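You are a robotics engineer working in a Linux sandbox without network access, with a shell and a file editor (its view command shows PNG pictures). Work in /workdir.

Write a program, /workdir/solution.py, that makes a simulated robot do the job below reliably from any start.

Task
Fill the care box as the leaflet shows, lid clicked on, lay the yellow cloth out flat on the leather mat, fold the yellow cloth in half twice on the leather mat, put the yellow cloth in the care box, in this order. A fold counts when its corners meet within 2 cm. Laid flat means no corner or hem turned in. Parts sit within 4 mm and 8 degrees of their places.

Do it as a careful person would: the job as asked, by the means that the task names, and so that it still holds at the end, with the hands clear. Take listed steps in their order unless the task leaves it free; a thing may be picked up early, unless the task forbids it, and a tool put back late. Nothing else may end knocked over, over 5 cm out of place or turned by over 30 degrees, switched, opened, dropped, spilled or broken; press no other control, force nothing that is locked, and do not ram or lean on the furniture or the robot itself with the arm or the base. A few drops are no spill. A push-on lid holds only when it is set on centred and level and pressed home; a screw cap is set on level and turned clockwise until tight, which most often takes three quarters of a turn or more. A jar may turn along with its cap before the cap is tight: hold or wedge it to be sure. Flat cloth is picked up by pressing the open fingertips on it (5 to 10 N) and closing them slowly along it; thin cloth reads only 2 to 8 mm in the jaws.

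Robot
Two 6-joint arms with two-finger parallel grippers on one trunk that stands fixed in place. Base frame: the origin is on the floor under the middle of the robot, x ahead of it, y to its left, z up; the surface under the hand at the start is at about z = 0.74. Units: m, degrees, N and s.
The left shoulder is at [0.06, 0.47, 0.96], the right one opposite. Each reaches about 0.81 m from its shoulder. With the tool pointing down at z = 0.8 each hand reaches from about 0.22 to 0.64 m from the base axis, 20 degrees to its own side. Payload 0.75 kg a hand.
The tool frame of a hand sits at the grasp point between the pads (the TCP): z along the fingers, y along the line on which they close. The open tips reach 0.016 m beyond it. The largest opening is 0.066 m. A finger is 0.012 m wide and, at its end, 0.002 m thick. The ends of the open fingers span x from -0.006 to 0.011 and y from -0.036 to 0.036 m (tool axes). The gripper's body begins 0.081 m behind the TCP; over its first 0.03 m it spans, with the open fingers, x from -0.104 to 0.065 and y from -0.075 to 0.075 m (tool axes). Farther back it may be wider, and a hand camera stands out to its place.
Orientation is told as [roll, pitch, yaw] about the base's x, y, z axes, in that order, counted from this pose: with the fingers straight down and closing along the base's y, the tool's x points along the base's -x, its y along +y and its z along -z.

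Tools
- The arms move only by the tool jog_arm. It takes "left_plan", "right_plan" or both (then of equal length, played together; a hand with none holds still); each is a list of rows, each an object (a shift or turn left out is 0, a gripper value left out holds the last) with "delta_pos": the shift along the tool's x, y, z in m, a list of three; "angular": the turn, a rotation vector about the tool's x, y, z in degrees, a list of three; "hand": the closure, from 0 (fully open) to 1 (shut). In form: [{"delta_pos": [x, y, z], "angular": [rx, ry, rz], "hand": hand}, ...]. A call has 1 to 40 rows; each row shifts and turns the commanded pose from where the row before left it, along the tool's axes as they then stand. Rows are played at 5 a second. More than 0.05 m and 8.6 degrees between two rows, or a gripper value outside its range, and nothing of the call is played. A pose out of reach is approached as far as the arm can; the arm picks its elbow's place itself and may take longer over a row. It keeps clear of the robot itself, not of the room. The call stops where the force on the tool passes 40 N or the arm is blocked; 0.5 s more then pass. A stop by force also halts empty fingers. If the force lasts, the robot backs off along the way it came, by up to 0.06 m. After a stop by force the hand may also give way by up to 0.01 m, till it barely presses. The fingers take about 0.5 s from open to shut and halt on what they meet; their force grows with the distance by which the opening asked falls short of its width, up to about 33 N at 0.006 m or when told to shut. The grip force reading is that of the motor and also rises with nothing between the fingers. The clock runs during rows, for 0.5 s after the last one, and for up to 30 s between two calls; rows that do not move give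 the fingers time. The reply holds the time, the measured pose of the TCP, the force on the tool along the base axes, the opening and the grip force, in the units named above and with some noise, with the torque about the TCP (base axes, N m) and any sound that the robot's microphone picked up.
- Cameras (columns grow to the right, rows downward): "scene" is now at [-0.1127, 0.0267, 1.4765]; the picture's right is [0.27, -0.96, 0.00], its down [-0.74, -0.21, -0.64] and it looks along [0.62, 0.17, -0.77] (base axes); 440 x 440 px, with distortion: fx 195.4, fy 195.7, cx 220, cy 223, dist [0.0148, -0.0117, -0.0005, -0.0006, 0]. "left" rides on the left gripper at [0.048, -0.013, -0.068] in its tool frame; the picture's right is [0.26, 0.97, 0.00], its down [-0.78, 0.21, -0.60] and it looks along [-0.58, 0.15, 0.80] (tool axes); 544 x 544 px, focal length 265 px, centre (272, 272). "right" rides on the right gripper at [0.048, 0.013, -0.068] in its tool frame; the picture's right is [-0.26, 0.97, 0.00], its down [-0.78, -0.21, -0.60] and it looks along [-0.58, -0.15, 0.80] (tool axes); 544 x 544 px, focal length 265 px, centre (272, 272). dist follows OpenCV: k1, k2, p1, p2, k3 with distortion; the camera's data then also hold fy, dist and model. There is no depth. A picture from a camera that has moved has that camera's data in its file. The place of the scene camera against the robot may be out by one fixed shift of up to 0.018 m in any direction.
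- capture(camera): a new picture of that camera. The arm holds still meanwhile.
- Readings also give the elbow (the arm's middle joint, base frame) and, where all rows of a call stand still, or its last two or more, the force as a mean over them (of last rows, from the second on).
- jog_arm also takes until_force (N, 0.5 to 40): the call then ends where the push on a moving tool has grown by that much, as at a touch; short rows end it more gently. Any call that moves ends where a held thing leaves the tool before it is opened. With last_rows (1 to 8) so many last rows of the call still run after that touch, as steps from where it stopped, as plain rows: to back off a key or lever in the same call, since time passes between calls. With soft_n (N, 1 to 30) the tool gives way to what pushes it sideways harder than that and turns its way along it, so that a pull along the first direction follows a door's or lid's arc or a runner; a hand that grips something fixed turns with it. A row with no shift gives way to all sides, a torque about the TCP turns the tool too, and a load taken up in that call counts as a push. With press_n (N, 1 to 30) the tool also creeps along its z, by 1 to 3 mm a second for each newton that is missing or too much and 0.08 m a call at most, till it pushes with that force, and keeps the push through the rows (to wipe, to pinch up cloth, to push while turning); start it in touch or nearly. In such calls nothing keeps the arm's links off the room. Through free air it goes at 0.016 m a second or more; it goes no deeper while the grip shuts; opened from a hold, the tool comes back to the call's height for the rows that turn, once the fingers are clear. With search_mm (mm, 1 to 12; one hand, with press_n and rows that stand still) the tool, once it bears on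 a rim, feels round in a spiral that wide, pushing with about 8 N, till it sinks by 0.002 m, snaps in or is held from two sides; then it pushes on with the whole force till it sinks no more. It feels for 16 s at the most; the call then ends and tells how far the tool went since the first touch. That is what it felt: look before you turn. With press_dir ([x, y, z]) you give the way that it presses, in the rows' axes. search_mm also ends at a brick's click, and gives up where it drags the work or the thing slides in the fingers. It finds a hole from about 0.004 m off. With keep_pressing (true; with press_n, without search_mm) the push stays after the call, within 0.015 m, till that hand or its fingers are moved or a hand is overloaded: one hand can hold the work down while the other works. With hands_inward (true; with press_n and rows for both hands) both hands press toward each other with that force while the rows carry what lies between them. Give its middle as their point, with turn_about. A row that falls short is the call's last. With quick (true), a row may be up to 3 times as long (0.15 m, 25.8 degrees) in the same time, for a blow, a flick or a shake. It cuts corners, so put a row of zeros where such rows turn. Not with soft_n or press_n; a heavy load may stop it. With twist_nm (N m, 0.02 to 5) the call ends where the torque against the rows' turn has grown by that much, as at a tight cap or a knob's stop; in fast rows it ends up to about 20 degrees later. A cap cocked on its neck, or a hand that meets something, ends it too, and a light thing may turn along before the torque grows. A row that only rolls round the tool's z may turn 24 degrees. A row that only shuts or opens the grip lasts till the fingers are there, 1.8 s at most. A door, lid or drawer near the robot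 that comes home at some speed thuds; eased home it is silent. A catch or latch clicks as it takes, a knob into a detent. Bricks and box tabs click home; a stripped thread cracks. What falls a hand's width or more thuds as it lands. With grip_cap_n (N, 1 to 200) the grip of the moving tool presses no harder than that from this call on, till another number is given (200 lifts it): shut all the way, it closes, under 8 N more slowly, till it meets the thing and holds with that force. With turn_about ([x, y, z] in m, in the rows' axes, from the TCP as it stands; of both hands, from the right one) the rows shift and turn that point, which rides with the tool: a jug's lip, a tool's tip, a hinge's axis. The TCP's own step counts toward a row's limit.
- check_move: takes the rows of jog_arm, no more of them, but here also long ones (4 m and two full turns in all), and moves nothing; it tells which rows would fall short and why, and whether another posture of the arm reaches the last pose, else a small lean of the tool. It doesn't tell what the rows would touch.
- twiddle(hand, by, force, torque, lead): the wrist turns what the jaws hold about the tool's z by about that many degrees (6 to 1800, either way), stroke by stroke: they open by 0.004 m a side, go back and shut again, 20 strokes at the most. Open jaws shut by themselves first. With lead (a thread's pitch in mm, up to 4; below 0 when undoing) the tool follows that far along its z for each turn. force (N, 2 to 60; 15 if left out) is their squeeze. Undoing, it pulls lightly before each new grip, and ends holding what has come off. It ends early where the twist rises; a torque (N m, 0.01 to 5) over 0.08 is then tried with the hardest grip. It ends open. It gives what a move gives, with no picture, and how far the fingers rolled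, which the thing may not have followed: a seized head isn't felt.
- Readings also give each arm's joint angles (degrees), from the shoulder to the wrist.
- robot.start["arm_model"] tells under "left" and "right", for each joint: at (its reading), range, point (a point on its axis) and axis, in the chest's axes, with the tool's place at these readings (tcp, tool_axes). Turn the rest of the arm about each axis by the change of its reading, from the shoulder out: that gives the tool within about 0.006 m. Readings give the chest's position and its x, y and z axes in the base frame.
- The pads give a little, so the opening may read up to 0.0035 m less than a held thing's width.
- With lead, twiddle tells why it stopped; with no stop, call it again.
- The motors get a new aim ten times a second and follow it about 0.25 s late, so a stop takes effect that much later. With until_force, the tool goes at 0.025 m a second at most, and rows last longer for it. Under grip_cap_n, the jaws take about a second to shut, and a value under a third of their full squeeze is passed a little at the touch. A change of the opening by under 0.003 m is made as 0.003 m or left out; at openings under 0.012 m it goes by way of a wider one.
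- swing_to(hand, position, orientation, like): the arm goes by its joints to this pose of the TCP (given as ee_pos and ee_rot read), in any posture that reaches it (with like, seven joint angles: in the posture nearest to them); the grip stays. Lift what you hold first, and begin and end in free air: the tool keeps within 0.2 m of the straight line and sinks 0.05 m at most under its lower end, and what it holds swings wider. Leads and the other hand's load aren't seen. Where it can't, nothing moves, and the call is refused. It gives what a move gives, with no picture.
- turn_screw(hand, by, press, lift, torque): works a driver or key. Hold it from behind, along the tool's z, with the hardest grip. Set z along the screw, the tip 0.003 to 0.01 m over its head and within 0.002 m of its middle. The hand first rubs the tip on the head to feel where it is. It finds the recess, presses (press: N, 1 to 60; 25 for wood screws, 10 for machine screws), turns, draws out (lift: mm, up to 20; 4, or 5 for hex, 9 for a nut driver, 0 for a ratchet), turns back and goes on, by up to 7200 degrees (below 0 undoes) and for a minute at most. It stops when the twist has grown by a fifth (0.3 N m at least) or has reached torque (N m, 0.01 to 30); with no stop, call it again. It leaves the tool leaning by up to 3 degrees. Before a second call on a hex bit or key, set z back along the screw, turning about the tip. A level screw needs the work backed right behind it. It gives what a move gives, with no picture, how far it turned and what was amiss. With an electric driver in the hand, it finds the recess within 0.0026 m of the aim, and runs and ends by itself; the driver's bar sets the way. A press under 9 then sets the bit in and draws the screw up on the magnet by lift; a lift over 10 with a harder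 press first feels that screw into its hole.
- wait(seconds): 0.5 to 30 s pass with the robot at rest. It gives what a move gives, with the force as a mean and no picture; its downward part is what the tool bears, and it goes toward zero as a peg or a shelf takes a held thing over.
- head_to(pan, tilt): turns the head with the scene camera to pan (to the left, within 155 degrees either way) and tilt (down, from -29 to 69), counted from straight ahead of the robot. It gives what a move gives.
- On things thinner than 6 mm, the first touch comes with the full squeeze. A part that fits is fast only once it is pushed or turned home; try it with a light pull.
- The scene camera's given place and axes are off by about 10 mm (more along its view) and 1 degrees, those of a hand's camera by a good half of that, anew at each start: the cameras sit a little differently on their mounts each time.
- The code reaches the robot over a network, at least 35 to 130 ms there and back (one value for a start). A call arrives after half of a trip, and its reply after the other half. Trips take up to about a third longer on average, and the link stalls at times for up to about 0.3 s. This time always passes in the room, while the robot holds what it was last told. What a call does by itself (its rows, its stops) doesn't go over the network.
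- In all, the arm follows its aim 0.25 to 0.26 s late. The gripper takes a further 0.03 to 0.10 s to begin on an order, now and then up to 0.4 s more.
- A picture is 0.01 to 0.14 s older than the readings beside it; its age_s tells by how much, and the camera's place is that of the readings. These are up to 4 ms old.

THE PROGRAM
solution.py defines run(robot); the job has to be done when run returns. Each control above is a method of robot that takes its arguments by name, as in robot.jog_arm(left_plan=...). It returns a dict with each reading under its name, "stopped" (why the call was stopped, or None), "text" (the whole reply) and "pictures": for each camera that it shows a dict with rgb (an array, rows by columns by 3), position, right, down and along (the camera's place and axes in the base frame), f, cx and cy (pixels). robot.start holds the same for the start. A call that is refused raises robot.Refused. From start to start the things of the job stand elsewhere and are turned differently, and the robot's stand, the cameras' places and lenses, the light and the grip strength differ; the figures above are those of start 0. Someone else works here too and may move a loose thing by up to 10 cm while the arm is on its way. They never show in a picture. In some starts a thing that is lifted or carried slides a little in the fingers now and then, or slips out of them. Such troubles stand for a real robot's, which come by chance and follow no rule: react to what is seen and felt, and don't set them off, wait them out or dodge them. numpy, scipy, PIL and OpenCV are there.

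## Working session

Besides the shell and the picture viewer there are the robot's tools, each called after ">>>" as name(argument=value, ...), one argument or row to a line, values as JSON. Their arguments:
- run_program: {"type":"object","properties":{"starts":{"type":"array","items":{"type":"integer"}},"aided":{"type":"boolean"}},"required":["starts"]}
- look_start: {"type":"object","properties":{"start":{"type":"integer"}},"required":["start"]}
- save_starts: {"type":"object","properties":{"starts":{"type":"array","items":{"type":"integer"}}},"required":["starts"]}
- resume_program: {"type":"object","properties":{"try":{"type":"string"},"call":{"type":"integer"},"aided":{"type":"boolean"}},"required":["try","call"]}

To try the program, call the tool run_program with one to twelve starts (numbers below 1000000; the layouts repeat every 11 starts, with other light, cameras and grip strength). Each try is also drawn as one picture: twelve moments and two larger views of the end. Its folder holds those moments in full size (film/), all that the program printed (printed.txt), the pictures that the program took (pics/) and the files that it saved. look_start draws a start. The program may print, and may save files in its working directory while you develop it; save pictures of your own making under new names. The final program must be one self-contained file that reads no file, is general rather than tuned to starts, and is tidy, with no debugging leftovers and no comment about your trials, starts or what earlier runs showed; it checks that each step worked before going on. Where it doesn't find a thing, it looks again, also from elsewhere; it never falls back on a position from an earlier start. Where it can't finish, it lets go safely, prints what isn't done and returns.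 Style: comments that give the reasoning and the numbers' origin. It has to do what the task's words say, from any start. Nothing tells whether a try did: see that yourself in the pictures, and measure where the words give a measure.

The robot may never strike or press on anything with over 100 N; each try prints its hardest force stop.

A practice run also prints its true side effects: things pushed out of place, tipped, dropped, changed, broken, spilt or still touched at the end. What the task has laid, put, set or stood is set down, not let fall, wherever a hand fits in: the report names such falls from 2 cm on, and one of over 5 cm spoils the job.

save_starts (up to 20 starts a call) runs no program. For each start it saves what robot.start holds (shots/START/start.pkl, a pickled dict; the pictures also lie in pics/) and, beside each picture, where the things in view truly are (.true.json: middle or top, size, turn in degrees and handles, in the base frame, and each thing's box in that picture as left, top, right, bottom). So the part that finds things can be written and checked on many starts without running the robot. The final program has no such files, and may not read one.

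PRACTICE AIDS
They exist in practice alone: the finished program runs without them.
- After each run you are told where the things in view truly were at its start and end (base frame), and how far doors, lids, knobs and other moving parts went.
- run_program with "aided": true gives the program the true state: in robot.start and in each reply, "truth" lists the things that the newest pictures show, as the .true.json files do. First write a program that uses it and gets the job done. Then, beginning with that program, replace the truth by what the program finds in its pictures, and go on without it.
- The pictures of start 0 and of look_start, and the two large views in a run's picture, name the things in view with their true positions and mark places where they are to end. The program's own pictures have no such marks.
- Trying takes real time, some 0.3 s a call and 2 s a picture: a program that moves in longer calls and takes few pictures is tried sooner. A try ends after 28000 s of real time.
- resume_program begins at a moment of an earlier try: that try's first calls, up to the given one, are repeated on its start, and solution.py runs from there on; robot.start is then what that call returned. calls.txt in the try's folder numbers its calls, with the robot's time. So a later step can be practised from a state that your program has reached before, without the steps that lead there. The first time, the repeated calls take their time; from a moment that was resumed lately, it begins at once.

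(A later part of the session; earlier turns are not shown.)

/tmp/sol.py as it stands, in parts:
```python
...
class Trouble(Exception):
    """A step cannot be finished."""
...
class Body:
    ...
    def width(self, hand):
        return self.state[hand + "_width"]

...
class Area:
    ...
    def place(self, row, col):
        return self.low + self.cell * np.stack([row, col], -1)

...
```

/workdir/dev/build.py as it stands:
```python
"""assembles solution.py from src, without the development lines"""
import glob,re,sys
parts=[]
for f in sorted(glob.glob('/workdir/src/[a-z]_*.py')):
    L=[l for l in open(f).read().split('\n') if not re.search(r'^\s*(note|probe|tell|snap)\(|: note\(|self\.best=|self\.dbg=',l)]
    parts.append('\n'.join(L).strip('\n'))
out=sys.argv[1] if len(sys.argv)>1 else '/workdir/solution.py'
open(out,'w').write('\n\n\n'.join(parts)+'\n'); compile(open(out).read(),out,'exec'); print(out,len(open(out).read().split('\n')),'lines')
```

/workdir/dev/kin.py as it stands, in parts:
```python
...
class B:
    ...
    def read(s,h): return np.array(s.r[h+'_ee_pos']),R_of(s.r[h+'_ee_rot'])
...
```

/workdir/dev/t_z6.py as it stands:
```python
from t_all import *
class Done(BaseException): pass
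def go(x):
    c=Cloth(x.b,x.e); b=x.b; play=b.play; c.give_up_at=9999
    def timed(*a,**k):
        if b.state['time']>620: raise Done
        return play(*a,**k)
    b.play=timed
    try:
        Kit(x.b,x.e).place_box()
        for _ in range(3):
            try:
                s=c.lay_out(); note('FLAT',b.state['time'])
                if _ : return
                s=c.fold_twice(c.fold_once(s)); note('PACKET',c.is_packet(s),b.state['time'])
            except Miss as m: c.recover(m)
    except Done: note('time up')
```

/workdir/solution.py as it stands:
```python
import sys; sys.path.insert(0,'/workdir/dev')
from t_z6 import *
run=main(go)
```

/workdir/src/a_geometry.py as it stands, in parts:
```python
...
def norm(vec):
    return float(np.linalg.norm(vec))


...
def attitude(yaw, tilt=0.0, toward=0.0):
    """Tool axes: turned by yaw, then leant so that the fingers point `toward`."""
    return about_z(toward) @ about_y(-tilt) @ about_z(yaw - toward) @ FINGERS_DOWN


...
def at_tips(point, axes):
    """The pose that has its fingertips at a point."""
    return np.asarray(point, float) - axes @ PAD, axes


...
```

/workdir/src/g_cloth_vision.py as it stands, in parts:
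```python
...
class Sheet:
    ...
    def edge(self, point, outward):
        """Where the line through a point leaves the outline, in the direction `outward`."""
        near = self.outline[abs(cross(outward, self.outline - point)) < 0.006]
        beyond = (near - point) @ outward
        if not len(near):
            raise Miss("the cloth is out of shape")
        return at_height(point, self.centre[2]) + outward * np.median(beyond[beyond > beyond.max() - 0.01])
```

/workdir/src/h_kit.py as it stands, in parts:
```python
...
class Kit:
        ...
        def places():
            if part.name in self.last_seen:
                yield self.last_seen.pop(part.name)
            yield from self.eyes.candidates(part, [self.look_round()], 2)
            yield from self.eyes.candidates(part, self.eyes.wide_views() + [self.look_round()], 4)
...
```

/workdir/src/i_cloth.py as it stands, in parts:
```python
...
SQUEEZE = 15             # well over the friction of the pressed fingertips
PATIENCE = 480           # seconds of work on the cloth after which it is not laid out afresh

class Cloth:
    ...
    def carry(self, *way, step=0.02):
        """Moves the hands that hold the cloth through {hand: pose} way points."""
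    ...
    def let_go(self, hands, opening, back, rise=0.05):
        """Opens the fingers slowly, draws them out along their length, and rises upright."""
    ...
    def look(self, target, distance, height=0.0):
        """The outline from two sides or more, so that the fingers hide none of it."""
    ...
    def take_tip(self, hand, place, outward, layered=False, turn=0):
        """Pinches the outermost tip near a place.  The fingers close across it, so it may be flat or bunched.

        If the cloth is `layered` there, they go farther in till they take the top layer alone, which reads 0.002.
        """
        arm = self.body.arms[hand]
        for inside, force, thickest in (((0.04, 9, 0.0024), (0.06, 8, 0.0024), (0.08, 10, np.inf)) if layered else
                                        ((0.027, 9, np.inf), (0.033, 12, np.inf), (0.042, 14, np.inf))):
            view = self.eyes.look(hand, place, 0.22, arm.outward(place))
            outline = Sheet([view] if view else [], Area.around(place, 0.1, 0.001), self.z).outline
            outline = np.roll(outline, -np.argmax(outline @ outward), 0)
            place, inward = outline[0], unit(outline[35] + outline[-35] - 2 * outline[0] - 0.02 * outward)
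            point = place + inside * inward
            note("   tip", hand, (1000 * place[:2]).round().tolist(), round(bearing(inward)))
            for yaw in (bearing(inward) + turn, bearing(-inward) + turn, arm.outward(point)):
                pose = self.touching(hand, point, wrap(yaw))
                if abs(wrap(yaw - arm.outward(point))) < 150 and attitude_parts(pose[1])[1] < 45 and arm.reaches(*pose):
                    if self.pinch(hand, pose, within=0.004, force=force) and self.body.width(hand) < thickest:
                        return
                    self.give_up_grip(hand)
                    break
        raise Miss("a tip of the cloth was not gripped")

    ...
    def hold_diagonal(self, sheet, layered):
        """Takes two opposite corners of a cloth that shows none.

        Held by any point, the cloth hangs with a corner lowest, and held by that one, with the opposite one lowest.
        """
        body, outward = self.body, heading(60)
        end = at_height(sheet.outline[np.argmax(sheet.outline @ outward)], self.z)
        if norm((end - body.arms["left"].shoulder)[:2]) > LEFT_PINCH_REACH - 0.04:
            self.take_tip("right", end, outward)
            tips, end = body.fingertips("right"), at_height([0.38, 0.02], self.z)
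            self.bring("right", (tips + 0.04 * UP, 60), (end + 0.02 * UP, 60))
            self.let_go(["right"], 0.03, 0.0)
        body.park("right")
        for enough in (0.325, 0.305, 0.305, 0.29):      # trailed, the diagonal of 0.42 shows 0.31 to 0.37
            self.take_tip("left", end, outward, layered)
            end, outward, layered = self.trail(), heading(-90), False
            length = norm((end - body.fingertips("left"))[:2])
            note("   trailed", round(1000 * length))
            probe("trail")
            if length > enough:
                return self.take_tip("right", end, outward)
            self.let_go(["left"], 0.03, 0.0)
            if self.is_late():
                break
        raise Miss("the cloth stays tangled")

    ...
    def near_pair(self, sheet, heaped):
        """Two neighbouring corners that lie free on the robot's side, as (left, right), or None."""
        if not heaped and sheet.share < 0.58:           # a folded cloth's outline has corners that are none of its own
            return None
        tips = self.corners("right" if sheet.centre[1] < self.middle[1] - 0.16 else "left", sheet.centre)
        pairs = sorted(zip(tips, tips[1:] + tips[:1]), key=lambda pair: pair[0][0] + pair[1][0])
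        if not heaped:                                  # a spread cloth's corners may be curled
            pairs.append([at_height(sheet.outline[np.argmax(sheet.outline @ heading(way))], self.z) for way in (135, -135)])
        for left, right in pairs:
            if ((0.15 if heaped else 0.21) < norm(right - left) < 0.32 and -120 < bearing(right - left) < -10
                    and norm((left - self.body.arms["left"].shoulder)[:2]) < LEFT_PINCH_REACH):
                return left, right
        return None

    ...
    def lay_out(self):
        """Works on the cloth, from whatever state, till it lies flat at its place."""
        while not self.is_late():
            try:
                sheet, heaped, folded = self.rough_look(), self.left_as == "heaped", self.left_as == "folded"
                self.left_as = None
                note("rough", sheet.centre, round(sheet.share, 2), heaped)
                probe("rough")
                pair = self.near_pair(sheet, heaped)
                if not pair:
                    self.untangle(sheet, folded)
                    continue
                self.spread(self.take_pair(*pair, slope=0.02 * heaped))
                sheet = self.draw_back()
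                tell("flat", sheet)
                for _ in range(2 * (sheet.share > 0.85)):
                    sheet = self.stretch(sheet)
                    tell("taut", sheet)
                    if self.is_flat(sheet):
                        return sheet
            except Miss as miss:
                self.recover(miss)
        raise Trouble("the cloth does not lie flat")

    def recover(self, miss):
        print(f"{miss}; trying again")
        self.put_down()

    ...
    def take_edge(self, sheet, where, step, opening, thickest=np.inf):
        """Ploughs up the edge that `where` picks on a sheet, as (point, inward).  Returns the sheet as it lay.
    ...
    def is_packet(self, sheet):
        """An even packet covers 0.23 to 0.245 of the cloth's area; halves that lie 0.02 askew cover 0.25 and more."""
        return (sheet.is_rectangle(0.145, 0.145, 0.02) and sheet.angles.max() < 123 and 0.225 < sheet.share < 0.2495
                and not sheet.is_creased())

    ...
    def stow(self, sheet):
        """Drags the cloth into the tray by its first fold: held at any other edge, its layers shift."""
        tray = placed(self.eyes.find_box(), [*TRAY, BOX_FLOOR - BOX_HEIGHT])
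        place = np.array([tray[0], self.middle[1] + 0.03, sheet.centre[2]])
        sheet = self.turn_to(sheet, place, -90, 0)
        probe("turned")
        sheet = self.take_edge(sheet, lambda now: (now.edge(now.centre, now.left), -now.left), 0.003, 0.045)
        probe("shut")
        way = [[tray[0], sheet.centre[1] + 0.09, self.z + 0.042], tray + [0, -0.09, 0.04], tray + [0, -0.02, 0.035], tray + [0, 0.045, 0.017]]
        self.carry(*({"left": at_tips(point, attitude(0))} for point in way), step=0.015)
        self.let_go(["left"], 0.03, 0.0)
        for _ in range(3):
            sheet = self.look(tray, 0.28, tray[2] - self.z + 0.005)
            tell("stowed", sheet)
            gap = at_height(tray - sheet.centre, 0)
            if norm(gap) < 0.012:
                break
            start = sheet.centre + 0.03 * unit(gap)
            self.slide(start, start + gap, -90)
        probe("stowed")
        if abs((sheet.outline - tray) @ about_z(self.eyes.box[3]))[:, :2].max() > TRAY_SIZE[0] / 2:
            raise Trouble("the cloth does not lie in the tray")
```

```bash
cd /workdir && python3 - <<'E'
p='src/i_cloth.py'; s=open(p).read()
def rep(a,b):
    global s
    assert s.count(a)==1,(s.count(a),a); s=s.replace(a,b)
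rep("sheet.angles.max() < 123 and 0.225 < sheet.share < 0.2495","sheet.angles.max() < 128 and 0.225 < sheet.share < 0.2545")
rep("An even packet covers 0.23 to 0.245 of the cloth's area; halves that lie 0.02 askew cover 0.25 and more.","An even packet covers 0.23 to 0.25 of the cloth's area; halves that lie over 0.02 askew cover 0.255 and more.")
rep("sheet.share < 0.58: ","sheet.share < 0.55: ")
rep("and self.body.width(hand) < thickest:\n                        return\n","and 0.0012 < self.body.width(hand) < thickest:\n                        return\n")
rep("PATIENCE = 480 ","PATIENCE = 280 ")
rep('''        raise Trouble("the cloth does not lie flat")''','''        raise Trouble("the cloth could not be laid out flat")''')
open(p,'w').write(s)
E
python3 dev/build.py && python3 - <<'E'
import ast,re,builtins,collections
src=open('/workdir/solution.py').read(); t=ast.parse(src); print(len(src.split('\n')),'lines; longest',max(map(len,src.split('\n'))))
words=collections.Counter(re.findall(r'[A-Za-z_]\w*',src))
defs=[n.name for n in ast.walk(t) if isinstance(n,(ast.FunctionDef,ast.ClassDef))]+[x.id for n in t.body if isinstance(n,ast.Assign) for tg in n.targets for x in ast.walk(tg) if isinstance(x,ast.Name)]
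print('unused',[d for d in defs if words[d]<2 and not d.startswith('__')])
stored={n.id for n in ast.walk(t) if isinstance(n,ast.Name) and isinstance(n.ctx,ast.Store)}|{a.arg for n in ast.walk(t) if isinstance(n,ast.arguments) for a in n.args+n.kwonlyargs+[x for x in(n.vararg,n.kwarg) if x]}|set(defs)|set(dir(builtins))|{(a.asname or a.name).split('.')[0] for n in ast.walk(t) if isinstance(n,(ast.Import,ast.ImportFrom)) for a in n.names}|{n.name for n in ast.walk(t) if isinstance(n,ast.ExceptHandler) and n.name}
print('undefined',{n.id for n in ast.walk(t) if isinstance(n,ast.Name) and n.id not in stored})
for f in ast.walk(t):
    if isinstance(f,ast.FunctionDef):
        st={n.id for n in ast.walk(f) if isinstance(n,ast.Name) and isinstance(n.ctx,ast.Store)}|{a.arg for a in f.args.args}; ld={n.id for n in ast.walk(f) if isinstance(n,ast.Name) and isinstance(n.ctx,ast.Load)}
        u=st-ld-{'_','self','cls'}
        if u: print('unused local',f.name,u)
E
grep -n "truth\|note\b\|probe\|open(\|\.save\|imwrite\|print(" solution.py; head -30 solution.py; head -12 runs/168_start100/calls.txt | cut -c1-100; grep -n "cache\|pkl" dev/ex.py | head
```

```text
/workdir/solution.py 2410 lines
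2410 lines; longest 145
unused []
undefined set()
unused local inner {'place'}
unused local outline {'eye'}
unused local inner {'place'}
unused local line_up {'body'}
1717:                print(f"{miss}; trying again")
2190:        print(f"{miss}; trying again")
2357:                print("the second fold is uneven; trying again")
2403:        print(f"Stopped: {trouble}.")
2409:    print(f"Not done: {', '.join(to_do)}." if to_do else "The job is done.")
import copy
import itertools

import cv2
import numpy as np
from scipy import ndimage
from scipy.optimize import least_squares
from scipy.spatial.transform import Rotation

# ----------------------------------------------------------------------------
# Geometry helpers.  Lengths are metres, angles degrees unless a name says rad.
# ----------------------------------------------------------------------------
UP = np.array([0.0, 0.0, 1.0])
FINGERS_DOWN = np.diag([-1.0, 1.0, -1.0])      # tool axes at roll, pitch, yaw = 0
HANDS = ("left", "right")
TIP = 0.016                                    # fingertips beyond the TCP
PAD = np.array([0.004, 0.0, TIP])              # the middle between the fingertips, in tool axes
MAX_OPEN = 0.066


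class Trouble(Exception):
    """A step cannot be finished."""


class Miss(Exception):
    """One attempt at a step went wrong; the step is begun again."""


def rot(vec_rad):
    """Rotation matrix of a rotation vector."""
1 2.6 s jog_arm
2 3.4 s jog_arm
3 4.5 s head_to
4 4.6 s capture
5 10.7 s jog_arm
6 11.7 s jog_arm
7 11.8 s capture
8 14.4 s jog_arm
9 15.4 s jog_arm
10 15.5 s capture
11 17.9 s jog_arm
12 18.9 s jog_arm
38:        s0=pickle.load(open('/workdir/shots/0/start.pkl','rb'))
43:        s.r=REC[0]=Rec(robot); lib.print=note; s.b=LBody(s.r); s.e=Eyes(s.b); f=f'/workdir/dev/cal/{START}.pkl'
60:    def save(s): pickle.dump({'pics':s.r.pics,'start':s.r.start,'cal':calstate(s.e),'log':s.b.__dict__.get('log'),'slog':s.b.__dict__.get('slog')},open('data.pkl','wb'))
```

```bash
cd /workdir && python3 - <<'E'
p='src/i_cloth.py'; s=open(p).read()
i=s.index('        sheet = self.take_edge(sheet, lambda now: (now.edge(now.centre, now.left), -now.left), 0.003, 0.045)')
j=s.index('        self.let_go(["left"], 0.03, 0.0)\n        for _ in range(3):\n            sheet = self.look(tray')
s=s[:i]+'''        way = [[tray[0], place[1] + 0.09, self.z + 0.042], tray + [0, -0.09, 0.04], tray + [0, -0.02, 0.035], tray + [0, 0.045, 0.017]]
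        for tries_left in (2, 1, 0):
            try:
                self.take_edge(sheet, lambda now: (now.edge(now.centre, now.left), -now.left), 0.003, 0.045)
                self.carry(*({"left": at_tips(point, attitude(0))} for point in way), step=0.015)
                break
            except Miss as miss:
                self.recover(miss)
                sheet = self.look(place, 0.36, place[2] - self.z)
                if not tries_left or norm(sheet.centre - place) > 0.04:     # on the box's rim, it cannot be ploughed up
                    raise
'''+s[j:]
open(p,'w').write(s)
p='src/a_geometry.py'; s=open(p).read()
if not s.startswith('"""'):
    s='''"""Fills the care box, lays the yellow cloth out, folds it twice and puts it into the box.

The cameras' mounts and the joints' errors are first fitted to pictures of the table.  The tin,
its lid and the brush then go to their places.  The cloth is spread by two corners, draped over
its middle line, folded end over end and dragged into the tray.  Each step is checked in new
pictures or by the fingers' readings, and is made again if it went wrong.
"""
'''+s
    open(p,'w').write(s)
E
grep -n "def line_up" -A8 src/h_kit.py; grep -n "def outline" -A6 src/*.py | head -40; grep -n "def inner" -A3 src/*.py; cat dev/build.py
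```

```text
266:    def line_up(self, part, yaw):
267-        """Sees the held part and the box in one picture.  Returns the pose that seats it, or None."""
268-        body, eyes = self.body, self.eyes
269-        view = eyes.shoot("left")
270-        box = eyes.fit_box(view, eyes.box)
271-        held, share = part.measure_held(view)
272-        note("   held", (1000 * held[:3]).round(1), held[3:].round(), round(share, 2), box is None or ((box - eyes.box)[:4] * [1e3, 1e3, 1e3, 1]).round(1))
273-        if share < 0.45 or abs(held[5]) > 12 or (box is None and not part.length):
274-            return None
src/d_tparts.py:38:    def outline(self, eye):
src/d_tparts.py-39-        points, outward = (np.concatenate(part) for part in zip(BOX_EDGES, RECESS_EDGES))
src/d_tparts.py-40-        return points, np.cross(UP, outward), outward
src/d_tparts.py-41-
src/d_tparts.py-42-    def align(self, view, box, within, turn, either_way=False):
src/d_tparts.py-43-        """The score and place of the best match near a box.  Its two ends differ only in the recesses."""
src/d_tparts.py-44-        shifts, turns = [steps(within, 0.001)] * 2 + [[0]], [steps(turn, turn / 4), [0], [0]]
--
src/d_tparts.py:114:    def outline(self, eye):
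src/d_tparts.py-115-        points, outward = self.top()
src/d_tparts.py-116-        if not self.black:              # the near side of the lid's lower edge
src/d_tparts.py-117-            low, _ = circle((0, 0), self.width / 2, -self.height, 90)
src/d_tparts.py-118-            near = ((eye - low) * outward).sum(1) > 0.1 * norm(eye)
src/d_tparts.py-119-            points, outward = np.r_[points, low[near]], np.r_[outward, outward[near]]
src/d_tparts.py-120-        return points, np.cross(UP, outward), outward
--
src/d_tparts.py:164:    def outline(self, eye):
src/d_tparts.py-165-        """The block's silhouette runs along the edges between a face that is seen and one that is not."""
src/d_tparts.py-166-        eye, half, rows = eye - self.middle, self.block / 2 - self.rounding, []
src/d_tparts.py-167-        for along, first, second in ((0, 1, 2), (1, 2, 0), (2, 0, 1)):
src/d_tparts.py-168-            for a, b in itertools.product((1, -1), repeat=2):
src/d_tparts.py-169-                if (a * eye[first] > half[first]) != (b * eye[second] > half[second]):
src/d_tparts.py-170-                    tangent, point = np.eye(3)[along], np.zeros(3)
--
src/g_cloth_vision.py:15:def outlines(mask, area):
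src/g_cloth_vision.py-16-    """The outlines of a mask's patches, anticlockwise, a point to the millimetre."""
src/g_cloth_vision.py-17-    found = []
src/g_cloth_vision.py-18-    for contour in cv2.findContours(np.uint8(mask > 0.5), cv2.RETR_EXTERNAL, cv2.CHAIN_APPROX_NONE)[0]:
src/g_cloth_vision.py-19-        if cv2.contourArea(contour) * area.cell ** 2 > 0.03 ** 2:
src/g_cloth_vision.py-20-            cols, rows = contour[::-1, 0].T
src/g_cloth_vision.py-21-            points = ndimage.gaussian_filter1d(area.place(rows, cols), 1.0, axis=0, mode="wrap")
src/d_tparts.py:10:    def inner(self, view, place):
src/d_tparts.py-11-        """The mask that holds just inside the outline."""
src/d_tparts.py-12-        return view.mask("any")
src/d_tparts.py-13-
--
src/d_tparts.py:122:    def inner(self, view, place):
src/d_tparts.py-123-        if not self.black:
src/d_tparts.py-124-            return view.mask("any")
src/d_tparts.py-125-        disc = sample(view.mask("light"), view.project(placed(place, 0.6 * self.top()[0])))
--
src/d_tparts.py:184:    def inner(self, view, place):
src/d_tparts.py-185-        return view.mask("reddish")
src/d_tparts.py-186-
src/d_tparts.py-187-    def match(self, view, area, z):
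--
src/g_cloth_vision.py:33:def inner_angles(points, arm):
src/g_cloth_vision.py-34-    """The angle at each point of an outline, between the points `arm` millimetres before and after it."""
src/g_cloth_vision.py-35-    ahead, behind = np.roll(points, -arm, 0) - points, np.roll(points, arm, 0) - points
src/g_cloth_vision.py-36-    return np.degrees(np.arctan2(cross(ahead, behind), (ahead * behind).sum(1))) % 360
"""assembles solution.py from src, without the development lines"""
import glob,re,sys
parts=[]
for f in sorted(glob.glob('/workdir/src/[a-z]_*.py')):
    L=[l for l in open(f).read().split('\n') if not re.search(r'^\s*(note|probe|tell|snap)\(|: note\(|self\.best=|self\.dbg=',l)]
    parts.append('\n'.join(L).strip('\n'))
out=sys.argv[1] if len(sys.argv)>1 else '/workdir/solution.py'
open(out,'w').write('\n\n\n'.join(parts)+'\n'); compile(open(out).read(),out,'exec'); print(out,len(open(out).read().split('\n')),'lines')
```

```bash
cd /workdir && sed -i '268s/.*/        eyes = self.eyes/' src/h_kit.py && sed -n 266,290p src/h_kit.py | grep -n "body" ; python3 dev/build.py && python3 -c "
import sys; sys.path.insert(0,'/workdir'); import solution; print(solution.PATIENCE)" && cp solution.py dev/solution_169.py
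```

```text
23:        body, side = self.body, unit(at_height(seated[1][:, 1], 0))      # `side` points to the bench
/workdir/solution.py 2425 lines
280
```

>>> run_program(
  starts=[200,201,202,203,204,205,206,207,208,209,210,211],
  aided=false,
)

```text
start 200: the program ran to its end; ended at 715 s after 533 calls; force stops 0; side effects: none; picture: runs/169_start200/film.png
truly, at the start (base frame, m): care box middle [0.457, 0.382, 0.753], turned 84.0 degrees; polish tin middle [0.476, -0.088, 0.759], turned -104.0 degrees; polish brush middle [0.615, -0.075, 0.757], turned -3.0 degrees; polish tin lid middle [0.607, -0.167, 0.745], turned 68.0 degrees; yellow cloth middle [0.389, -0.132, 0.758], its own corners [[0.358, -0.022, 0.741], [0.364, -0.124, 0.741], [0.49, -0.228, 0.741], [0.319, -0.151, 0.741]], 24% lying open; leather mat top [0.455, 0.195, 0.742], turned -90.0 degrees; care box top [0.494, 0.378, 0.747], turned 84.0 degrees; candlestick foot middle [0.49, -0.595, 0.819], turned -90.0 degrees; long candle arm middle [0.31, -0.595, 0.769], turned -90.0 degrees; candlestick leaflet middle [0.779, -0.595, 0.873], turned -90.0 degrees; drip pan middle [0.41, -0.355, 0.745], turned -90.0 degrees; drip pan middle [0.315, -0.355, 0.745], turned -90.0 degrees
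truly, at the end (base frame, m): care box middle [0.442, 0.501, 0.751], turned -92.0 degrees; polish tin middle [0.549, 0.563, 0.764], turned -43.0 degrees; polish brush middle [0.547, 0.455, 0.763], turned 88.0 degrees; polish tin lid middle [0.549, 0.563, 0.78], turned 145.0 degrees; yellow cloth middle [0.405, 0.496, 0.749], its own corners [[0.475, 0.428, 0.747], [0.488, 0.433, 0.748], [0.482, 0.432, 0.75], [0.473, 0.429, 0.746]], 25% lying open; leather mat top [0.455, 0.195, 0.742], turned -90.0 degrees; care box top [0.405, 0.502, 0.745], turned -92.0 degrees; drip pan middle [0.315, -0.355, 0.745], turned -90.0 degrees; flat offcut middle [0.265, 0.752, 0.888], turned -173.0 degrees; drip pan middle [0.41, -0.355, 0.745], turned -90.0 degrees; long candle arm middle [0.31, -0.595, 0.769], turned -90.0 degrees; drip pan middle [0.315, -0.26, 0.745], turned -90.0 degrees; drip pan middle [0.41, -0.26, 0.745], turned -90.0 degrees; drip pan middle [0.5, -0.307, 0.745], turned -90.0 degrees; large forged hook middle [0.07, 0.73, 0.883], turned -172.0 degrees; candlestick foot middle [0.49, -0.595, 0.819], turned -90.0 degrees
The job is done.

start 201: the program ran to its end; ended at 734 s after 523 calls; force stops 0; side effects: none; picture: runs/169_start201/film.png
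truly, at the start (base frame, m): care box middle [0.387, 0.442, 0.752], turned -178.0 degrees; polish tin middle [0.661, 0.179, 0.76], turned -9.0 degrees; polish brush middle [0.559, -0.066, 0.757], turned -2.0 degrees; polish tin lid middle [0.614, -0.151, 0.745], turned 100.0 degrees; yellow cloth middle [0.389, -0.132, 0.758], its own corners [[0.358, -0.022, 0.741], [0.364, -0.124, 0.741], [0.49, -0.228, 0.741], [0.319, -0.151, 0.741]], 24% lying open; leather mat top [0.455, 0.195, 0.742], turned -90.0 degrees; care box top [0.385, 0.479, 0.746], turned -178.0 degrees; drip pan middle [0.315, -0.26, 0.745], turned -90.0 degrees; drip pan middle [0.41, -0.26, 0.745], turned -90.0 degrees; drip pan middle [0.315, -0.355, 0.745], turned -90.0 degrees; drip pan middle [0.5, -0.307, 0.745], turned -90.0 degrees; drip pan middle [0.41, -0.355, 0.745], turned -90.0 degrees; short candle arm middle [0.585, -0.32, 0.767], turned -90.0 degrees; flat offcut middle [0.265, 0.752, 0.888], turned -173.0 degrees
truly, at the end (base frame, m): care box middle [0.461, 0.504, 0.751], turned -91.0 degrees; polish tin middle [0.566, 0.568, 0.764], turned 16.0 degrees; polish brush middle [0.565, 0.457, 0.763], turned 89.0 degrees; polish tin lid middle [0.566, 0.568, 0.78], turned 164.0 degrees; yellow cloth middle [0.418, 0.499, 0.749], its own corners [[0.49, 0.431, 0.747], [0.495, 0.435, 0.749], [0.483, 0.423, 0.749], [0.489, 0.432, 0.746]], 26% lying open; leather mat top [0.455, 0.195, 0.742], turned -90.0 degrees; care box top [0.424, 0.504, 0.745], turned -91.0 degrees; drip pan middle [0.315, -0.355, 0.745], turned -90.0 degrees; flat offcut middle [0.265, 0.752, 0.888], turned -173.0 degrees; drip pan middle [0.41, -0.355, 0.745], turned -90.0 degrees; long candle arm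 middle [0.31, -0.595, 0.769], turned -90.0 degrees; drip pan middle [0.315, -0.26, 0.745], turned -90.0 degrees; drip pan middle [0.41, -0.26, 0.745], turned -90.0 degrees; drip pan middle [0.5, -0.307, 0.745], turned -90.0 degrees; candlestick foot middle [0.49, -0.595, 0.819], turned -90.0 degrees; large forged hook middle [0.07, 0.73, 0.883], turned -172.0 degrees
The job is done.

start 202: the program ran to its end; ended at 885 s after 623 calls; force stops 0; side effects: none; picture: runs/169_start202/film.png
truly, at the start (base frame, m): care box middle [0.489, 0.428, 0.752], turned -101.0 degrees; polish tin middle [0.465, -0.044, 0.759], turned -2.0 degrees; polish brush middle [0.68, -0.155, 0.757], turned -9.0 degrees; polish tin lid middle [0.568, -0.142, 0.745], turned 91.0 degrees; yellow cloth middle [0.389, -0.132, 0.758], its own corners [[0.358, -0.022, 0.741], [0.364, -0.124, 0.741], [0.49, -0.229, 0.741], [0.319, -0.151, 0.741]], 24% lying open; leather mat top [0.455, 0.195, 0.742], turned -90.0 degrees; care box top [0.453, 0.435, 0.746], turned -101.0 degrees; drip pan middle [0.315, -0.26, 0.745], turned -90.0 degrees; drip pan middle [0.41, -0.26, 0.745], turned -90.0 degrees; drip pan middle [0.315, -0.355, 0.745], turned -90.0 degrees; drip pan middle [0.5, -0.307, 0.745], turned -90.0 degrees; drip pan middle [0.41, -0.355, 0.745], turned -90.0 degrees; short candle arm middle [0.585, -0.32, 0.767], turned -90.0 degrees
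truly, at the end (base frame, m): care box middle [0.443, 0.501, 0.751], turned -91.0 degrees; polish tin middle [0.55, 0.566, 0.764], turned 61.0 degrees; polish brush middle [0.549, 0.454, 0.764], turned 89.0 degrees; polish tin lid middle [0.55, 0.566, 0.78], turned 164.0 degrees; yellow cloth middle [0.409, 0.503, 0.749], its own corners [[0.5, 0.46, 0.747], [0.507, 0.477, 0.756], [0.499, 0.468, 0.748], [0.492, 0.448, 0.746]], 27% lying open; leather mat top [0.455, 0.195, 0.742], turned -90.0 degrees; care box top [0.406, 0.502, 0.745], turned -91.0 degrees; flat offcut middle [0.265, 0.752, 0.888], turned -173.0 degrees; drip pan middle [0.315, -0.355, 0.745], turned -90.0 degrees; drip pan middle [0.41, -0.355, 0.745], turned -90.0 degrees; long candle arm middle [0.31, -0.595, 0.769], turned -90.0 degrees; drip pan middle [0.315, -0.26, 0.745], turned -90.0 degrees; drip pan middle [0.41, -0.26, 0.745], turned -90.0 degrees; drip pan middle [0.5, -0.307, 0.745], turned -90.0 degrees; large forged hook middle [0.07, 0.73, 0.883], turned -172.0 degrees; candlestick foot middle [0.49, -0.595, 0.819], turned -90.0 degrees
Stopped: the cloth does not lie in the tray.
Not done: the cloth into the box.

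start 203: the program ran to its end; ended at 773 s after 569 calls; force stops 0; side effects: none; picture: runs/169_start203/film.png
truly, at the start (base frame, m): care box middle [0.472, 0.415, 0.753], turned -11.0 degrees; polish tin middle [0.521, -0.056, 0.759], turned 172.0 degrees; polish brush middle [0.608, -0.088, 0.757], turned 102.0 degrees; polish tin lid middle [0.521, -0.142, 0.745], turned 95.0 degrees; yellow cloth middle [0.389, -0.132, 0.758], its own corners [[0.358, -0.022, 0.741], [0.364, -0.124, 0.741], [0.49, -0.229, 0.741], [0.319, -0.151, 0.741]], 24% lying open; leather mat top [0.455, 0.195, 0.742], turned -90.0 degrees; care box top [0.465, 0.378, 0.747], turned -11.0 degrees; drip pan middle [0.315, -0.26, 0.745], turned -90.0 degrees; drip pan middle [0.41, -0.26, 0.745], turned -90.0 degrees; drip pan middle [0.315, -0.355, 0.745], turned -90.0 degrees; drip pan middle [0.5, -0.307, 0.745], turned -90.0 degrees; drip pan middle [0.41, -0.355, 0.745], turned -90.0 degrees; short candle arm middle [0.585, -0.32, 0.767], turned -90.0 degrees
truly, at the end (base frame, m): care box middle [0.45, 0.504, 0.751], turned -91.0 degrees; polish tin middle [0.556, 0.569, 0.764], turned -124.0 degrees; polish brush middle [0.555, 0.461, 0.763], turned 89.0 degrees; polish tin lid middle [0.556, 0.569, 0.78], turned 166.0 degrees; yellow cloth middle [0.41, 0.498, 0.748], its own corners [[0.476, 0.434, 0.746], [0.496, 0.434, 0.747], [0.496, 0.436, 0.748], [0.472, 0.434, 0.746]], 27% lying open; leather mat top [0.455, 0.195, 0.742], turned -90.0 degrees; care box top [0.413, 0.505, 0.745], turned -91.0 degrees; drip pan middle [0.315, -0.355, 0.745], turned -90.0 degrees; flat offcut middle [0.265, 0.752, 0.888], turned -173.0 degrees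; drip pan middle [0.41, -0.355, 0.745], turned -90.0 degrees; long candle arm middle [0.31, -0.595, 0.769], turned -90.0 degrees; drip pan middle [0.315, -0.26, 0.745], turned -90.0 degrees; drip pan middle [0.41, -0.26, 0.745], turned -90.0 degrees; drip pan middle [0.5, -0.307, 0.745], turned -90.0 degrees; large forged hook middle [0.07, 0.73, 0.883], turned -172.0 degrees; candlestick foot middle [0.49, -0.595, 0.819], turned -90.0 degrees
Not done: folding the cloth evenly.

start 204: the program ran to its end; ended at 734 s after 535 calls; force stops 0; side effects: none; picture: runs/169_start204/film.png
truly, at the start (base frame, m): care box middle [0.489, 0.421, 0.753], turned -162.0 degrees; polish tin middle [0.576, -0.02, 0.759], turned -97.0 degrees; polish brush middle [0.676, 0.196, 0.757], turned -101.0 degrees; polish tin lid middle [0.616, -0.114, 0.745], turned -123.0 degrees; yellow cloth middle [0.389, -0.132, 0.758], its own corners [[0.358, -0.022, 0.741], [0.364, -0.124, 0.741], [0.49, -0.229, 0.741], [0.319, -0.151, 0.741]], 24% lying open; leather mat top [0.455, 0.195, 0.742], turned -90.0 degrees; care box top [0.478, 0.456, 0.746], turned -162.0 degrees; long candle arm middle [0.31, -0.595, 0.769], turned -90.0 degrees; candlestick foot middle [0.49, -0.595, 0.819], turned -90.0 degrees; drip pan middle [0.41, -0.355, 0.745], turned -90.0 degrees; drip pan middle [0.315, -0.355, 0.745], turned -90.0 degrees; candlestick leaflet middle [0.779, -0.595, 0.873], turned -90.0 degrees; flat offcut middle [0.265, 0.752, 0.888], turned -173.0 degrees
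truly, at the end (base frame, m): care box middle [0.454, 0.504, 0.751], turned -90.0 degrees; polish tin middle [0.56, 0.57, 0.764], turned -31.0 degrees; polish brush middle [0.558, 0.458, 0.763], turned -91.0 degrees; polish tin lid middle [0.56, 0.57, 0.78], turned -53.0 degrees; yellow cloth middle [0.414, 0.505, 0.749], its own corners [[0.485, 0.433, 0.746], [0.489, 0.437, 0.75], [0.504, 0.466, 0.748], [0.481, 0.431, 0.746]], 26% lying open; leather mat top [0.455, 0.195, 0.742], turned -90.0 degrees; care box top [0.417, 0.504, 0.745], turned -90.0 degrees; drip pan middle [0.315, -0.355, 0.745], turned -90.0 degrees; flat offcut middle [0.265, 0.752, 0.888], turned -173.0 degrees; drip pan middle [0.41, -0.355, 0.745], turned -90.0 degrees; long candle arm middle [0.31, -0.595, 0.769], turned -90.0 degrees; drip pan middle [0.315, -0.26, 0.745], turned -90.0 degrees; drip pan middle [0.41, -0.26, 0.745], turned -90.0 degrees; drip pan middle [0.5, -0.307, 0.745], turned -90.0 degrees; candlestick foot middle [0.49, -0.595, 0.819], turned -90.0 degrees; large forged hook middle [0.07, 0.73, 0.883], turned -172.0 degrees
The job is done.

start 205: the program ran to its end; ended at 789 s after 564 calls; force stops 0; side effects: none; picture: runs/169_start205/film.png
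truly, at the start (base frame, m): care box middle [0.454, 0.416, 0.753], turned 59.0 degrees; polish tin middle [0.493, -0.046, 0.759], turned -85.0 degrees; polish brush middle [0.628, -0.074, 0.757], turned -74.0 degrees; polish tin lid middle [0.661, 0.113, 0.747], turned 31.0 degrees; yellow cloth middle [0.389, -0.132, 0.758], its own corners [[0.358, -0.022, 0.741], [0.364, -0.124, 0.741], [0.49, -0.228, 0.741], [0.319, -0.151, 0.741]], 24% lying open; leather mat top [0.455, 0.195, 0.742], turned -90.0 degrees; care box top [0.486, 0.397, 0.747], turned 59.0 degrees; drip pan middle [0.315, -0.26, 0.745], turned -90.0 degrees; drip pan middle [0.41, -0.26, 0.745], turned -90.0 degrees; drip pan middle [0.315, -0.355, 0.745], turned -90.0 degrees
truly, at the end (base frame, m): care box middle [0.445, 0.504, 0.751], turned -90.0 degrees; polish tin middle [0.55, 0.57, 0.764], turned -26.0 degrees; polish brush middle [0.55, 0.462, 0.763], turned -91.0 degrees; polish tin lid middle [0.55, 0.57, 0.78], turned 68.0 degrees; yellow cloth middle [0.407, 0.494, 0.75], its own corners [[0.484, 0.427, 0.746], [0.485, 0.433, 0.75], [0.473, 0.427, 0.751], [0.479, 0.425, 0.746]], 25% lying open; leather mat top [0.455, 0.195, 0.742], turned -90.0 degrees; care box top [0.408, 0.505, 0.745], turned -90.0 degrees; drip pan middle [0.315, -0.355, 0.745], turned -90.0 degrees; flat offcut middle [0.265, 0.752, 0.888], turned -173.0 degrees; drip pan middle [0.41, -0.355, 0.745], turned -90.0 degrees; long candle arm middle [0.31, -0.595, 0.769], turned -90.0 degrees; drip pan middle [0.315, -0.26, 0.745], turned -90.0 degrees; drip pan middle [0.41, -0.26, 0.745], turned -90.0 degrees; drip pan middle [0.5, -0.307, 0.745], turned -90.0 degrees; candlestick foot middle [0.49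, -0.595, 0.819], turned -90.0 degrees; large forged hook middle [0.07, 0.73, 0.883], turned -172.0 degrees
Not done: folding the cloth evenly.

start 206: the program ran to its end; ended at 772 s after 585 calls; force stops 0; side effects: none; picture: runs/169_start206/film.png
truly, at the start (base frame, m): care box middle [0.537, 0.444, 0.753], turned -9.0 degrees; polish tin middle [0.483, -0.009, 0.759], turned 81.0 degrees; polish brush middle [0.625, 0.081, 0.759], turned 124.0 degrees; polish tin lid middle [0.615, -0.061, 0.745], turned -85.0 degrees; yellow cloth middle [0.389, -0.082, 0.758], its own corners [[0.358, 0.028, 0.741], [0.364, -0.074, 0.741], [0.49, -0.179, 0.741], [0.319, -0.101, 0.741]], 24% lying open; leather mat top [0.455, 0.245, 0.742], turned -90.0 degrees; care box top [0.531, 0.408, 0.747], turned -9.0 degrees; drip pan middle [0.315, -0.21, 0.745], turned -90.0 degrees; drip pan middle [0.41, -0.21, 0.745], turned -90.0 degrees; care kit leaflet middle [0.805, 0.309, 0.873], turned -87.0 degrees; drip pan middle [0.315, -0.305, 0.745], turned -90.0 degrees
truly, at the end (base frame, m): care box middle [0.457, 0.554, 0.751], turned -91.0 degrees; polish tin middle [0.563, 0.619, 0.764], turned 129.0 degrees; polish brush middle [0.562, 0.511, 0.762], turned 89.0 degrees; polish tin lid middle [0.563, 0.619, 0.78], turned -14.0 degrees; yellow cloth middle [0.414, 0.546, 0.748], its own corners [[0.491, 0.501, 0.746], [0.509, 0.49, 0.749], [0.496, 0.477, 0.75], [0.488, 0.499, 0.746]], 28% lying open; leather mat top [0.455, 0.245, 0.742], turned -90.0 degrees; care box top [0.42, 0.555, 0.745], turned -91.0 degrees; long candle arm middle [0.31, -0.545, 0.769], turned -90.0 degrees; drip pan middle [0.315, -0.305, 0.745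], turned -90.0 degrees; drip pan middle [0.41, -0.305, 0.745], turned -90.0 degrees; candlestick foot middle [0.49, -0.545, 0.819], turned -90.0 degrees; drip pan middle [0.315, -0.21, 0.745], turned -90.0 degrees; flat offcut middle [0.265, 0.802, 0.888], turned -173.0 degrees; drip pan middle [0.41, -0.21, 0.745], turned -90.0 degrees; drip pan middle [0.5, -0.257, 0.745], turned -90.0 degrees; short candle arm middle [0.585, -0.27, 0.767], turned -90.0 degrees
Not done: folding the cloth evenly.

start 207: the program ran to its end; ended at 581 s after 479 calls; force stops 0; side effects: none; picture: runs/169_start207/film.png
truly, at the start (base frame, m): care box middle [0.414, 0.419, 0.753], turned 177.0 degrees; polish tin middle [0.59, -0.036, 0.759], turned -91.0 degrees; polish brush middle [0.645, -0.203, 0.757], turned -90.0 degrees; polish tin lid middle [0.522, -0.143, 0.745], turned 49.0 degrees; yellow cloth middle [0.389, -0.132, 0.758], its own corners [[0.358, -0.022, 0.741], [0.364, -0.124, 0.741], [0.49, -0.228, 0.741], [0.319, -0.151, 0.741]], 24% lying open; leather mat top [0.455, 0.195, 0.742], turned -90.0 degrees; care box top [0.416, 0.456, 0.746], turned 177.0 degrees; long candle arm middle [0.31, -0.595, 0.769], turned -90.0 degrees; candlestick foot middle [0.49, -0.595, 0.819], turned -90.0 degrees; care kit leaflet middle [0.77, 0.144, 0.873], turned -89.0 degrees; drip pan middle [0.41, -0.355, 0.745], turned -90.0 degrees; drip pan middle [0.315, -0.355, 0.745], turned -90.0 degrees
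truly, at the end (base frame, m): care box middle [0.445, 0.503, 0.751], turned -90.0 degrees; polish brush middle [0.399, 0.067, 0.754], turned -60.0 degrees; polish tin lid middle [0.55, 0.569, 0.78], turned 111.0 degrees; yellow cloth middle [0.389, -0.132, 0.757], its own corners [[0.359, -0.049, 0.741], [0.365, -0.123, 0.741], [0.49, -0.228, 0.741], [0.319, -0.15, 0.741]], 24% lying open; leather mat top [0.455, 0.195, 0.742], turned -90.0 degrees; care box top [0.408, 0.502, 0.745], turned -90.0 degrees; drip pan middle [0.315, -0.355, 0.745], turned -90.0 degrees; flat offcut middle [0.265, 0.752, 0.888], turned -173.0 degrees; drip pan middle [0.41, -0.355, 0.745], turned -90.0 degrees; long candle arm middle [0.31, -0.595, 0.769], turned -90.0 degrees; drip pan middle [0.315, -0.26, 0.745], turned -90.0 degrees; drip pan middle [0.41, -0.26, 0.745], turned -90.0 degrees; drip pan middle [0.5, -0.307, 0.745], turned -90.0 degrees; candlestick foot middle [0.49, -0.595, 0.819], turned -90.0 degrees; large forged hook middle [0.07, 0.73, 0.883], turned -172.0 degrees; short candle arm middle [0.585, -0.32, 0.767], turned -90.0 degrees
the brush slipped; trying again
the brush was not gripped; trying again
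the brush was not gripped; trying again
the brush was not gripped; trying again
the brush slipped; trying again
the brush slipped; trying again
Stopped: the brush is not in its place.
Not done: the brush, folding the cloth evenly, the cloth into the box.

start 208: the program ran to its end; ended at 731 s after 514 calls; force stops 0; side effects: none; picture: runs/169_start208/film.png
truly, at the start (base frame, m): care box middle [0.491, 0.42, 0.753], turned -123.0 degrees; polish tin middle [0.479, -0.052, 0.759], turned 141.0 degrees; polish brush middle [0.599, -0.077, 0.757], turned -94.0 degrees; polish tin lid middle [0.688, -0.198, 0.745], turned -65.0 degrees; yellow cloth middle [0.389, -0.132, 0.758], its own corners [[0.358, -0.022, 0.741], [0.364, -0.124, 0.741], [0.49, -0.229, 0.741], [0.319, -0.151, 0.741]], 24% lying open; leather mat top [0.455, 0.195, 0.742], turned -90.0 degrees; care box top [0.46, 0.441, 0.746], turned -123.0 degrees; long candle arm middle [0.31, -0.595, 0.769], turned -90.0 degrees; candlestick foot middle [0.49, -0.595, 0.819], turned -90.0 degrees; drip pan middle [0.315, -0.355, 0.745], turned -90.0 degrees; drip pan middle [0.41, -0.355, 0.745], turned -90.0 degrees; candlestick leaflet middle [0.779, -0.595, 0.873], turned -90.0 degrees
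truly, at the end (base frame, m): care box middle [0.45, 0.503, 0.751], turned -91.0 degrees; polish tin middle [0.555, 0.568, 0.764], turned -158.0 degrees; polish brush middle [0.556, 0.46, 0.764], turned -91.0 degrees; polish tin lid middle [0.555, 0.568, 0.781], turned 17.0 degrees; yellow cloth middle [0.412, 0.499, 0.748], its own corners [[0.49, 0.435, 0.748], [0.483, 0.427, 0.748], [0.479, 0.425, 0.749], [0.485, 0.435, 0.746]], 26% lying open; leather mat top [0.455, 0.195, 0.742], turned -90.0 degrees; care box top [0.413, 0.503, 0.745], turned -91.0 degrees; drip pan middle [0.315, -0.355, 0.745], turned -90.0 degrees; flat offcut middle [0.265, 0.752, 0.888], turned -173.0 degrees; drip pan middle [0.41, -0.355, 0.745], turned -90.0 degrees; long candle arm middle [0.31, -0.595, 0.769], turned -90.0 degrees; drip pan middle [0.315, -0.26, 0.745], turned -90.0 degrees; drip pan middle [0.41, -0.26, 0.745], turned -90.0 degrees; drip pan middle [0.5, -0.307, 0.745], turned -90.0 degrees; large forged hook middle [0.07, 0.73, 0.883], turned -172.0 degrees; candlestick foot middle [0.49, -0.595, 0.819], turned -90.0 degrees
The job is done.

start 209: the program ran to its end; ended at 680 s after 472 calls; force stops 0; side effects: none; picture: runs/169_start209/film.png
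truly, at the start (base frame, m): care box middle [0.435, 0.389, 0.753], turned -28.0 degrees; polish tin middle [0.567, -0.036, 0.759], turned -91.0 degrees; polish brush middle [0.638, -0.176, 0.757], turned 76.0 degrees; polish tin lid middle [0.513, -0.116, 0.745], turned -83.0 degrees; yellow cloth middle [0.389, -0.132, 0.758], its own corners [[0.358, -0.022, 0.741], [0.364, -0.124, 0.741], [0.49, -0.229, 0.741], [0.319, -0.151, 0.741]], 24% lying open; leather mat top [0.455, 0.195, 0.742], turned -90.0 degrees; care box top [0.418, 0.357, 0.747], turned -28.0 degrees; drip pan middle [0.315, -0.26, 0.745], turned -90.0 degrees; drip pan middle [0.41, -0.26, 0.745], turned -90.0 degrees; drip pan middle [0.315, -0.355, 0.745], turned -90.0 degrees; drip pan middle [0.41, -0.355, 0.745], turned -90.0 degrees; drip pan middle [0.5, -0.307, 0.745], turned -90.0 degrees; short candle arm middle [0.585, -0.32, 0.767], turned -90.0 degrees
truly, at the end (base frame, m): care box middle [0.455, 0.504, 0.751], turned -90.0 degrees; polish tin middle [0.56, 0.57, 0.764], turned -25.0 degrees; polish brush middle [0.56, 0.46, 0.762], turned 90.0 degrees; polish tin lid middle [0.56, 0.57, 0.78], turned -14.0 degrees; yellow cloth middle [0.416, 0.168, 0.753], its own corners [[0.42, 0.174, 0.743], [0.412, 0.36, 0.743], [0.407, 0.155, 0.75], [0.435, 0.012, 0.741]], 50% lying open; leather mat top [0.455, 0.195, 0.742], turned -90.0 degrees; care box top [0.418, 0.504, 0.745], turned -90.0 degrees; drip pan middle [0.315, -0.355, 0.745], turned -90.0 degrees; drip pan middle [0.41, -0.355, 0.745], turned -90.0 degrees; long candle arm middle [0.31, -0.595, 0.769], turned -90.0 degrees; flat offcut middle [0.265, 0.752, 0.888], turned -173.0 degrees; drip pan middle [0.315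, -0.26, 0.745], turned -90.0 degrees; drip pan middle [0.41, -0.26, 0.745], turned -90.0 degrees; drip pan middle [0.5, -0.307, 0.745], turned -90.0 degrees; candlestick foot middle [0.49, -0.595, 0.819], turned -90.0 degrees; short candle arm middle [0.585, -0.32, 0.767], turned -90.0 degrees
the cloth slipped; trying again
a corner of the cloth was lost from sight; trying again
the cloth stays tangled; trying again
Stopped: the cloth could not be laid out flat.
Not done: folding the cloth evenly, the cloth into the box.

start 210: the program ran to its end; ended at 838 s after 639 calls; force stops 0; side effects: none; picture: runs/169_start210/film.png
truly, at the start (base frame, m): care box middle [0.424, 0.459, 0.752], turned 81.0 degrees; polish tin middle [0.517, -0.023, 0.759], turned -69.0 degrees; polish brush middle [0.651, -0.134, 0.757], turned 77.0 degrees; polish tin lid middle [0.557, -0.11, 0.745], turned 173.0 degrees; yellow cloth middle [0.389, -0.132, 0.758], its own corners [[0.358, -0.022, 0.741], [0.364, -0.124, 0.741], [0.49, -0.228, 0.741], [0.319, -0.151, 0.741]], 24% lying open; leather mat top [0.455, 0.195, 0.742], turned -90.0 degrees; care box top [0.461, 0.453, 0.746], turned 81.0 degrees; drip pan middle [0.315, -0.26, 0.745], turned -90.0 degrees; drip pan middle [0.41, -0.26, 0.745], turned -90.0 degrees; drip pan middle [0.5, -0.307, 0.745], turned -90.0 degrees; drip pan middle [0.315, -0.355, 0.745], turned -90.0 degrees; drip pan middle [0.41, -0.355, 0.745], turned -90.0 degrees; short candle arm middle [0.585, -0.32, 0.767], turned -90.0 degrees
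truly, at the end (base frame, m): care box middle [0.462, 0.5, 0.751], turned -92.0 degrees; polish tin middle [0.568, 0.563, 0.764], turned -11.0 degrees; polish brush middle [0.567, 0.453, 0.764], turned 88.0 degrees; polish tin lid middle [0.568, 0.563, 0.78], turned -117.0 degrees; yellow cloth middle [0.418, 0.502, 0.751], its own corners [[0.367, 0.389, 0.783], [0.501, 0.464, 0.749], [0.496, 0.473, 0.749], [0.368, 0.391, 0.773]], 32% lying open; leather mat top [0.455, 0.195, 0.742], turned -90.0 degrees; care box top [0.425, 0.501, 0.745], turned -92.0 degrees; drip pan middle [0.315, -0.355, 0.745], turned -90.0 degrees; flat offcut middle [0.265, 0.752, 0.888], turned -173.0 degrees; drip pan middle [0.41, -0.355, 0.745], turned -90.0 degrees; long candle arm middle [0.31, -0.595, 0.769], turned -90.0 degrees; drip pan middle [0.315, -0.26, 0.745], turned -90.0 degrees; drip pan middle [0.41, -0.26, 0.745], turned -90.0 degrees; drip pan middle [0.5, -0.307, 0.745], turned -90.0 degrees; candlestick foot middle [0.49, -0.595, 0.819], turned -90.0 degrees; short candle arm middle [0.585, -0.32, 0.767], turned -90.0 degrees
the brush slipped; trying again
Stopped: the cloth does not lie in the tray.
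Not done: the cloth into the box.

start 211: the program ran to its end; ended at 713 s after 506 calls; force stops 0; side effects: none; picture: runs/169_start211/film.png
truly, at the start (base frame, m): care box middle [0.457, 0.382, 0.753], turned 84.0 degrees; polish tin middle [0.476, -0.088, 0.759], turned -104.0 degrees; polish brush middle [0.615, -0.075, 0.757], turned -3.0 degrees; polish tin lid middle [0.607, -0.167, 0.745], turned 68.0 degrees; yellow cloth middle [0.389, -0.132, 0.758], its own corners [[0.358, -0.022, 0.741], [0.364, -0.124, 0.741], [0.49, -0.229, 0.741], [0.319, -0.151, 0.741]], 24% lying open; leather mat top [0.455, 0.195, 0.742], turned -90.0 degrees; care box top [0.494, 0.378, 0.747], turned 84.0 degrees; drip pan middle [0.315, -0.26, 0.745], turned -90.0 degrees; drip pan middle [0.41, -0.26, 0.745], turned -90.0 degrees; drip pan middle [0.315, -0.355, 0.745], turned -90.0 degrees; drip pan middle [0.5, -0.307, 0.745], turned -90.0 degrees; drip pan middle [0.41, -0.355, 0.745], turned -90.0 degrees; short candle arm middle [0.585, -0.32, 0.767], turned -90.0 degrees
truly, at the end (base frame, m): care box middle [0.44, 0.502, 0.751], turned -91.0 degrees; polish brush middle [0.544, 0.457, 0.763], turned 89.0 degrees; polish tin lid middle [0.547, 0.566, 0.78], turned 149.0 degrees; yellow cloth middle [0.436, 0.189, 0.746], its own corners [[0.293, 0.332, 0.746], [0.546, 0.289, 0.743], [0.537, 0.056, 0.752], [0.345, 0.097, 0.743]], 77% lying open; leather mat top [0.455, 0.195, 0.742], turned -90.0 degrees; care box top [0.403, 0.502, 0.745], turned -91.0 degrees; drip pan middle [0.315, -0.355, 0.745], turned -90.0 degrees; flat offcut middle [0.265, 0.752, 0.888], turned -173.0 degrees; drip pan middle [0.41, -0.355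, 0.745], turned -90.0 degrees; long candle arm middle [0.31, -0.595, 0.769], turned -90.0 degrees; drip pan middle [0.315, -0.26, 0.745], turned -90.0 degrees; drip pan middle [0.41, -0.26, 0.745], turned -90.0 degrees; drip pan middle [0.5, -0.307, 0.745], turned -90.0 degrees; large forged hook middle [0.07, 0.73, 0.883], turned -172.0 degrees; candlestick foot middle [0.49, -0.595, 0.819], turned -90.0 degrees; short candle arm middle [0.585, -0.32, 0.767], turned -90.0 degrees
the lid was not gripped; trying again
the first fold is uneven; trying again
Stopped: the cloth could not be laid out flat.
Not done: folding the cloth evenly, the cloth into the box.
```

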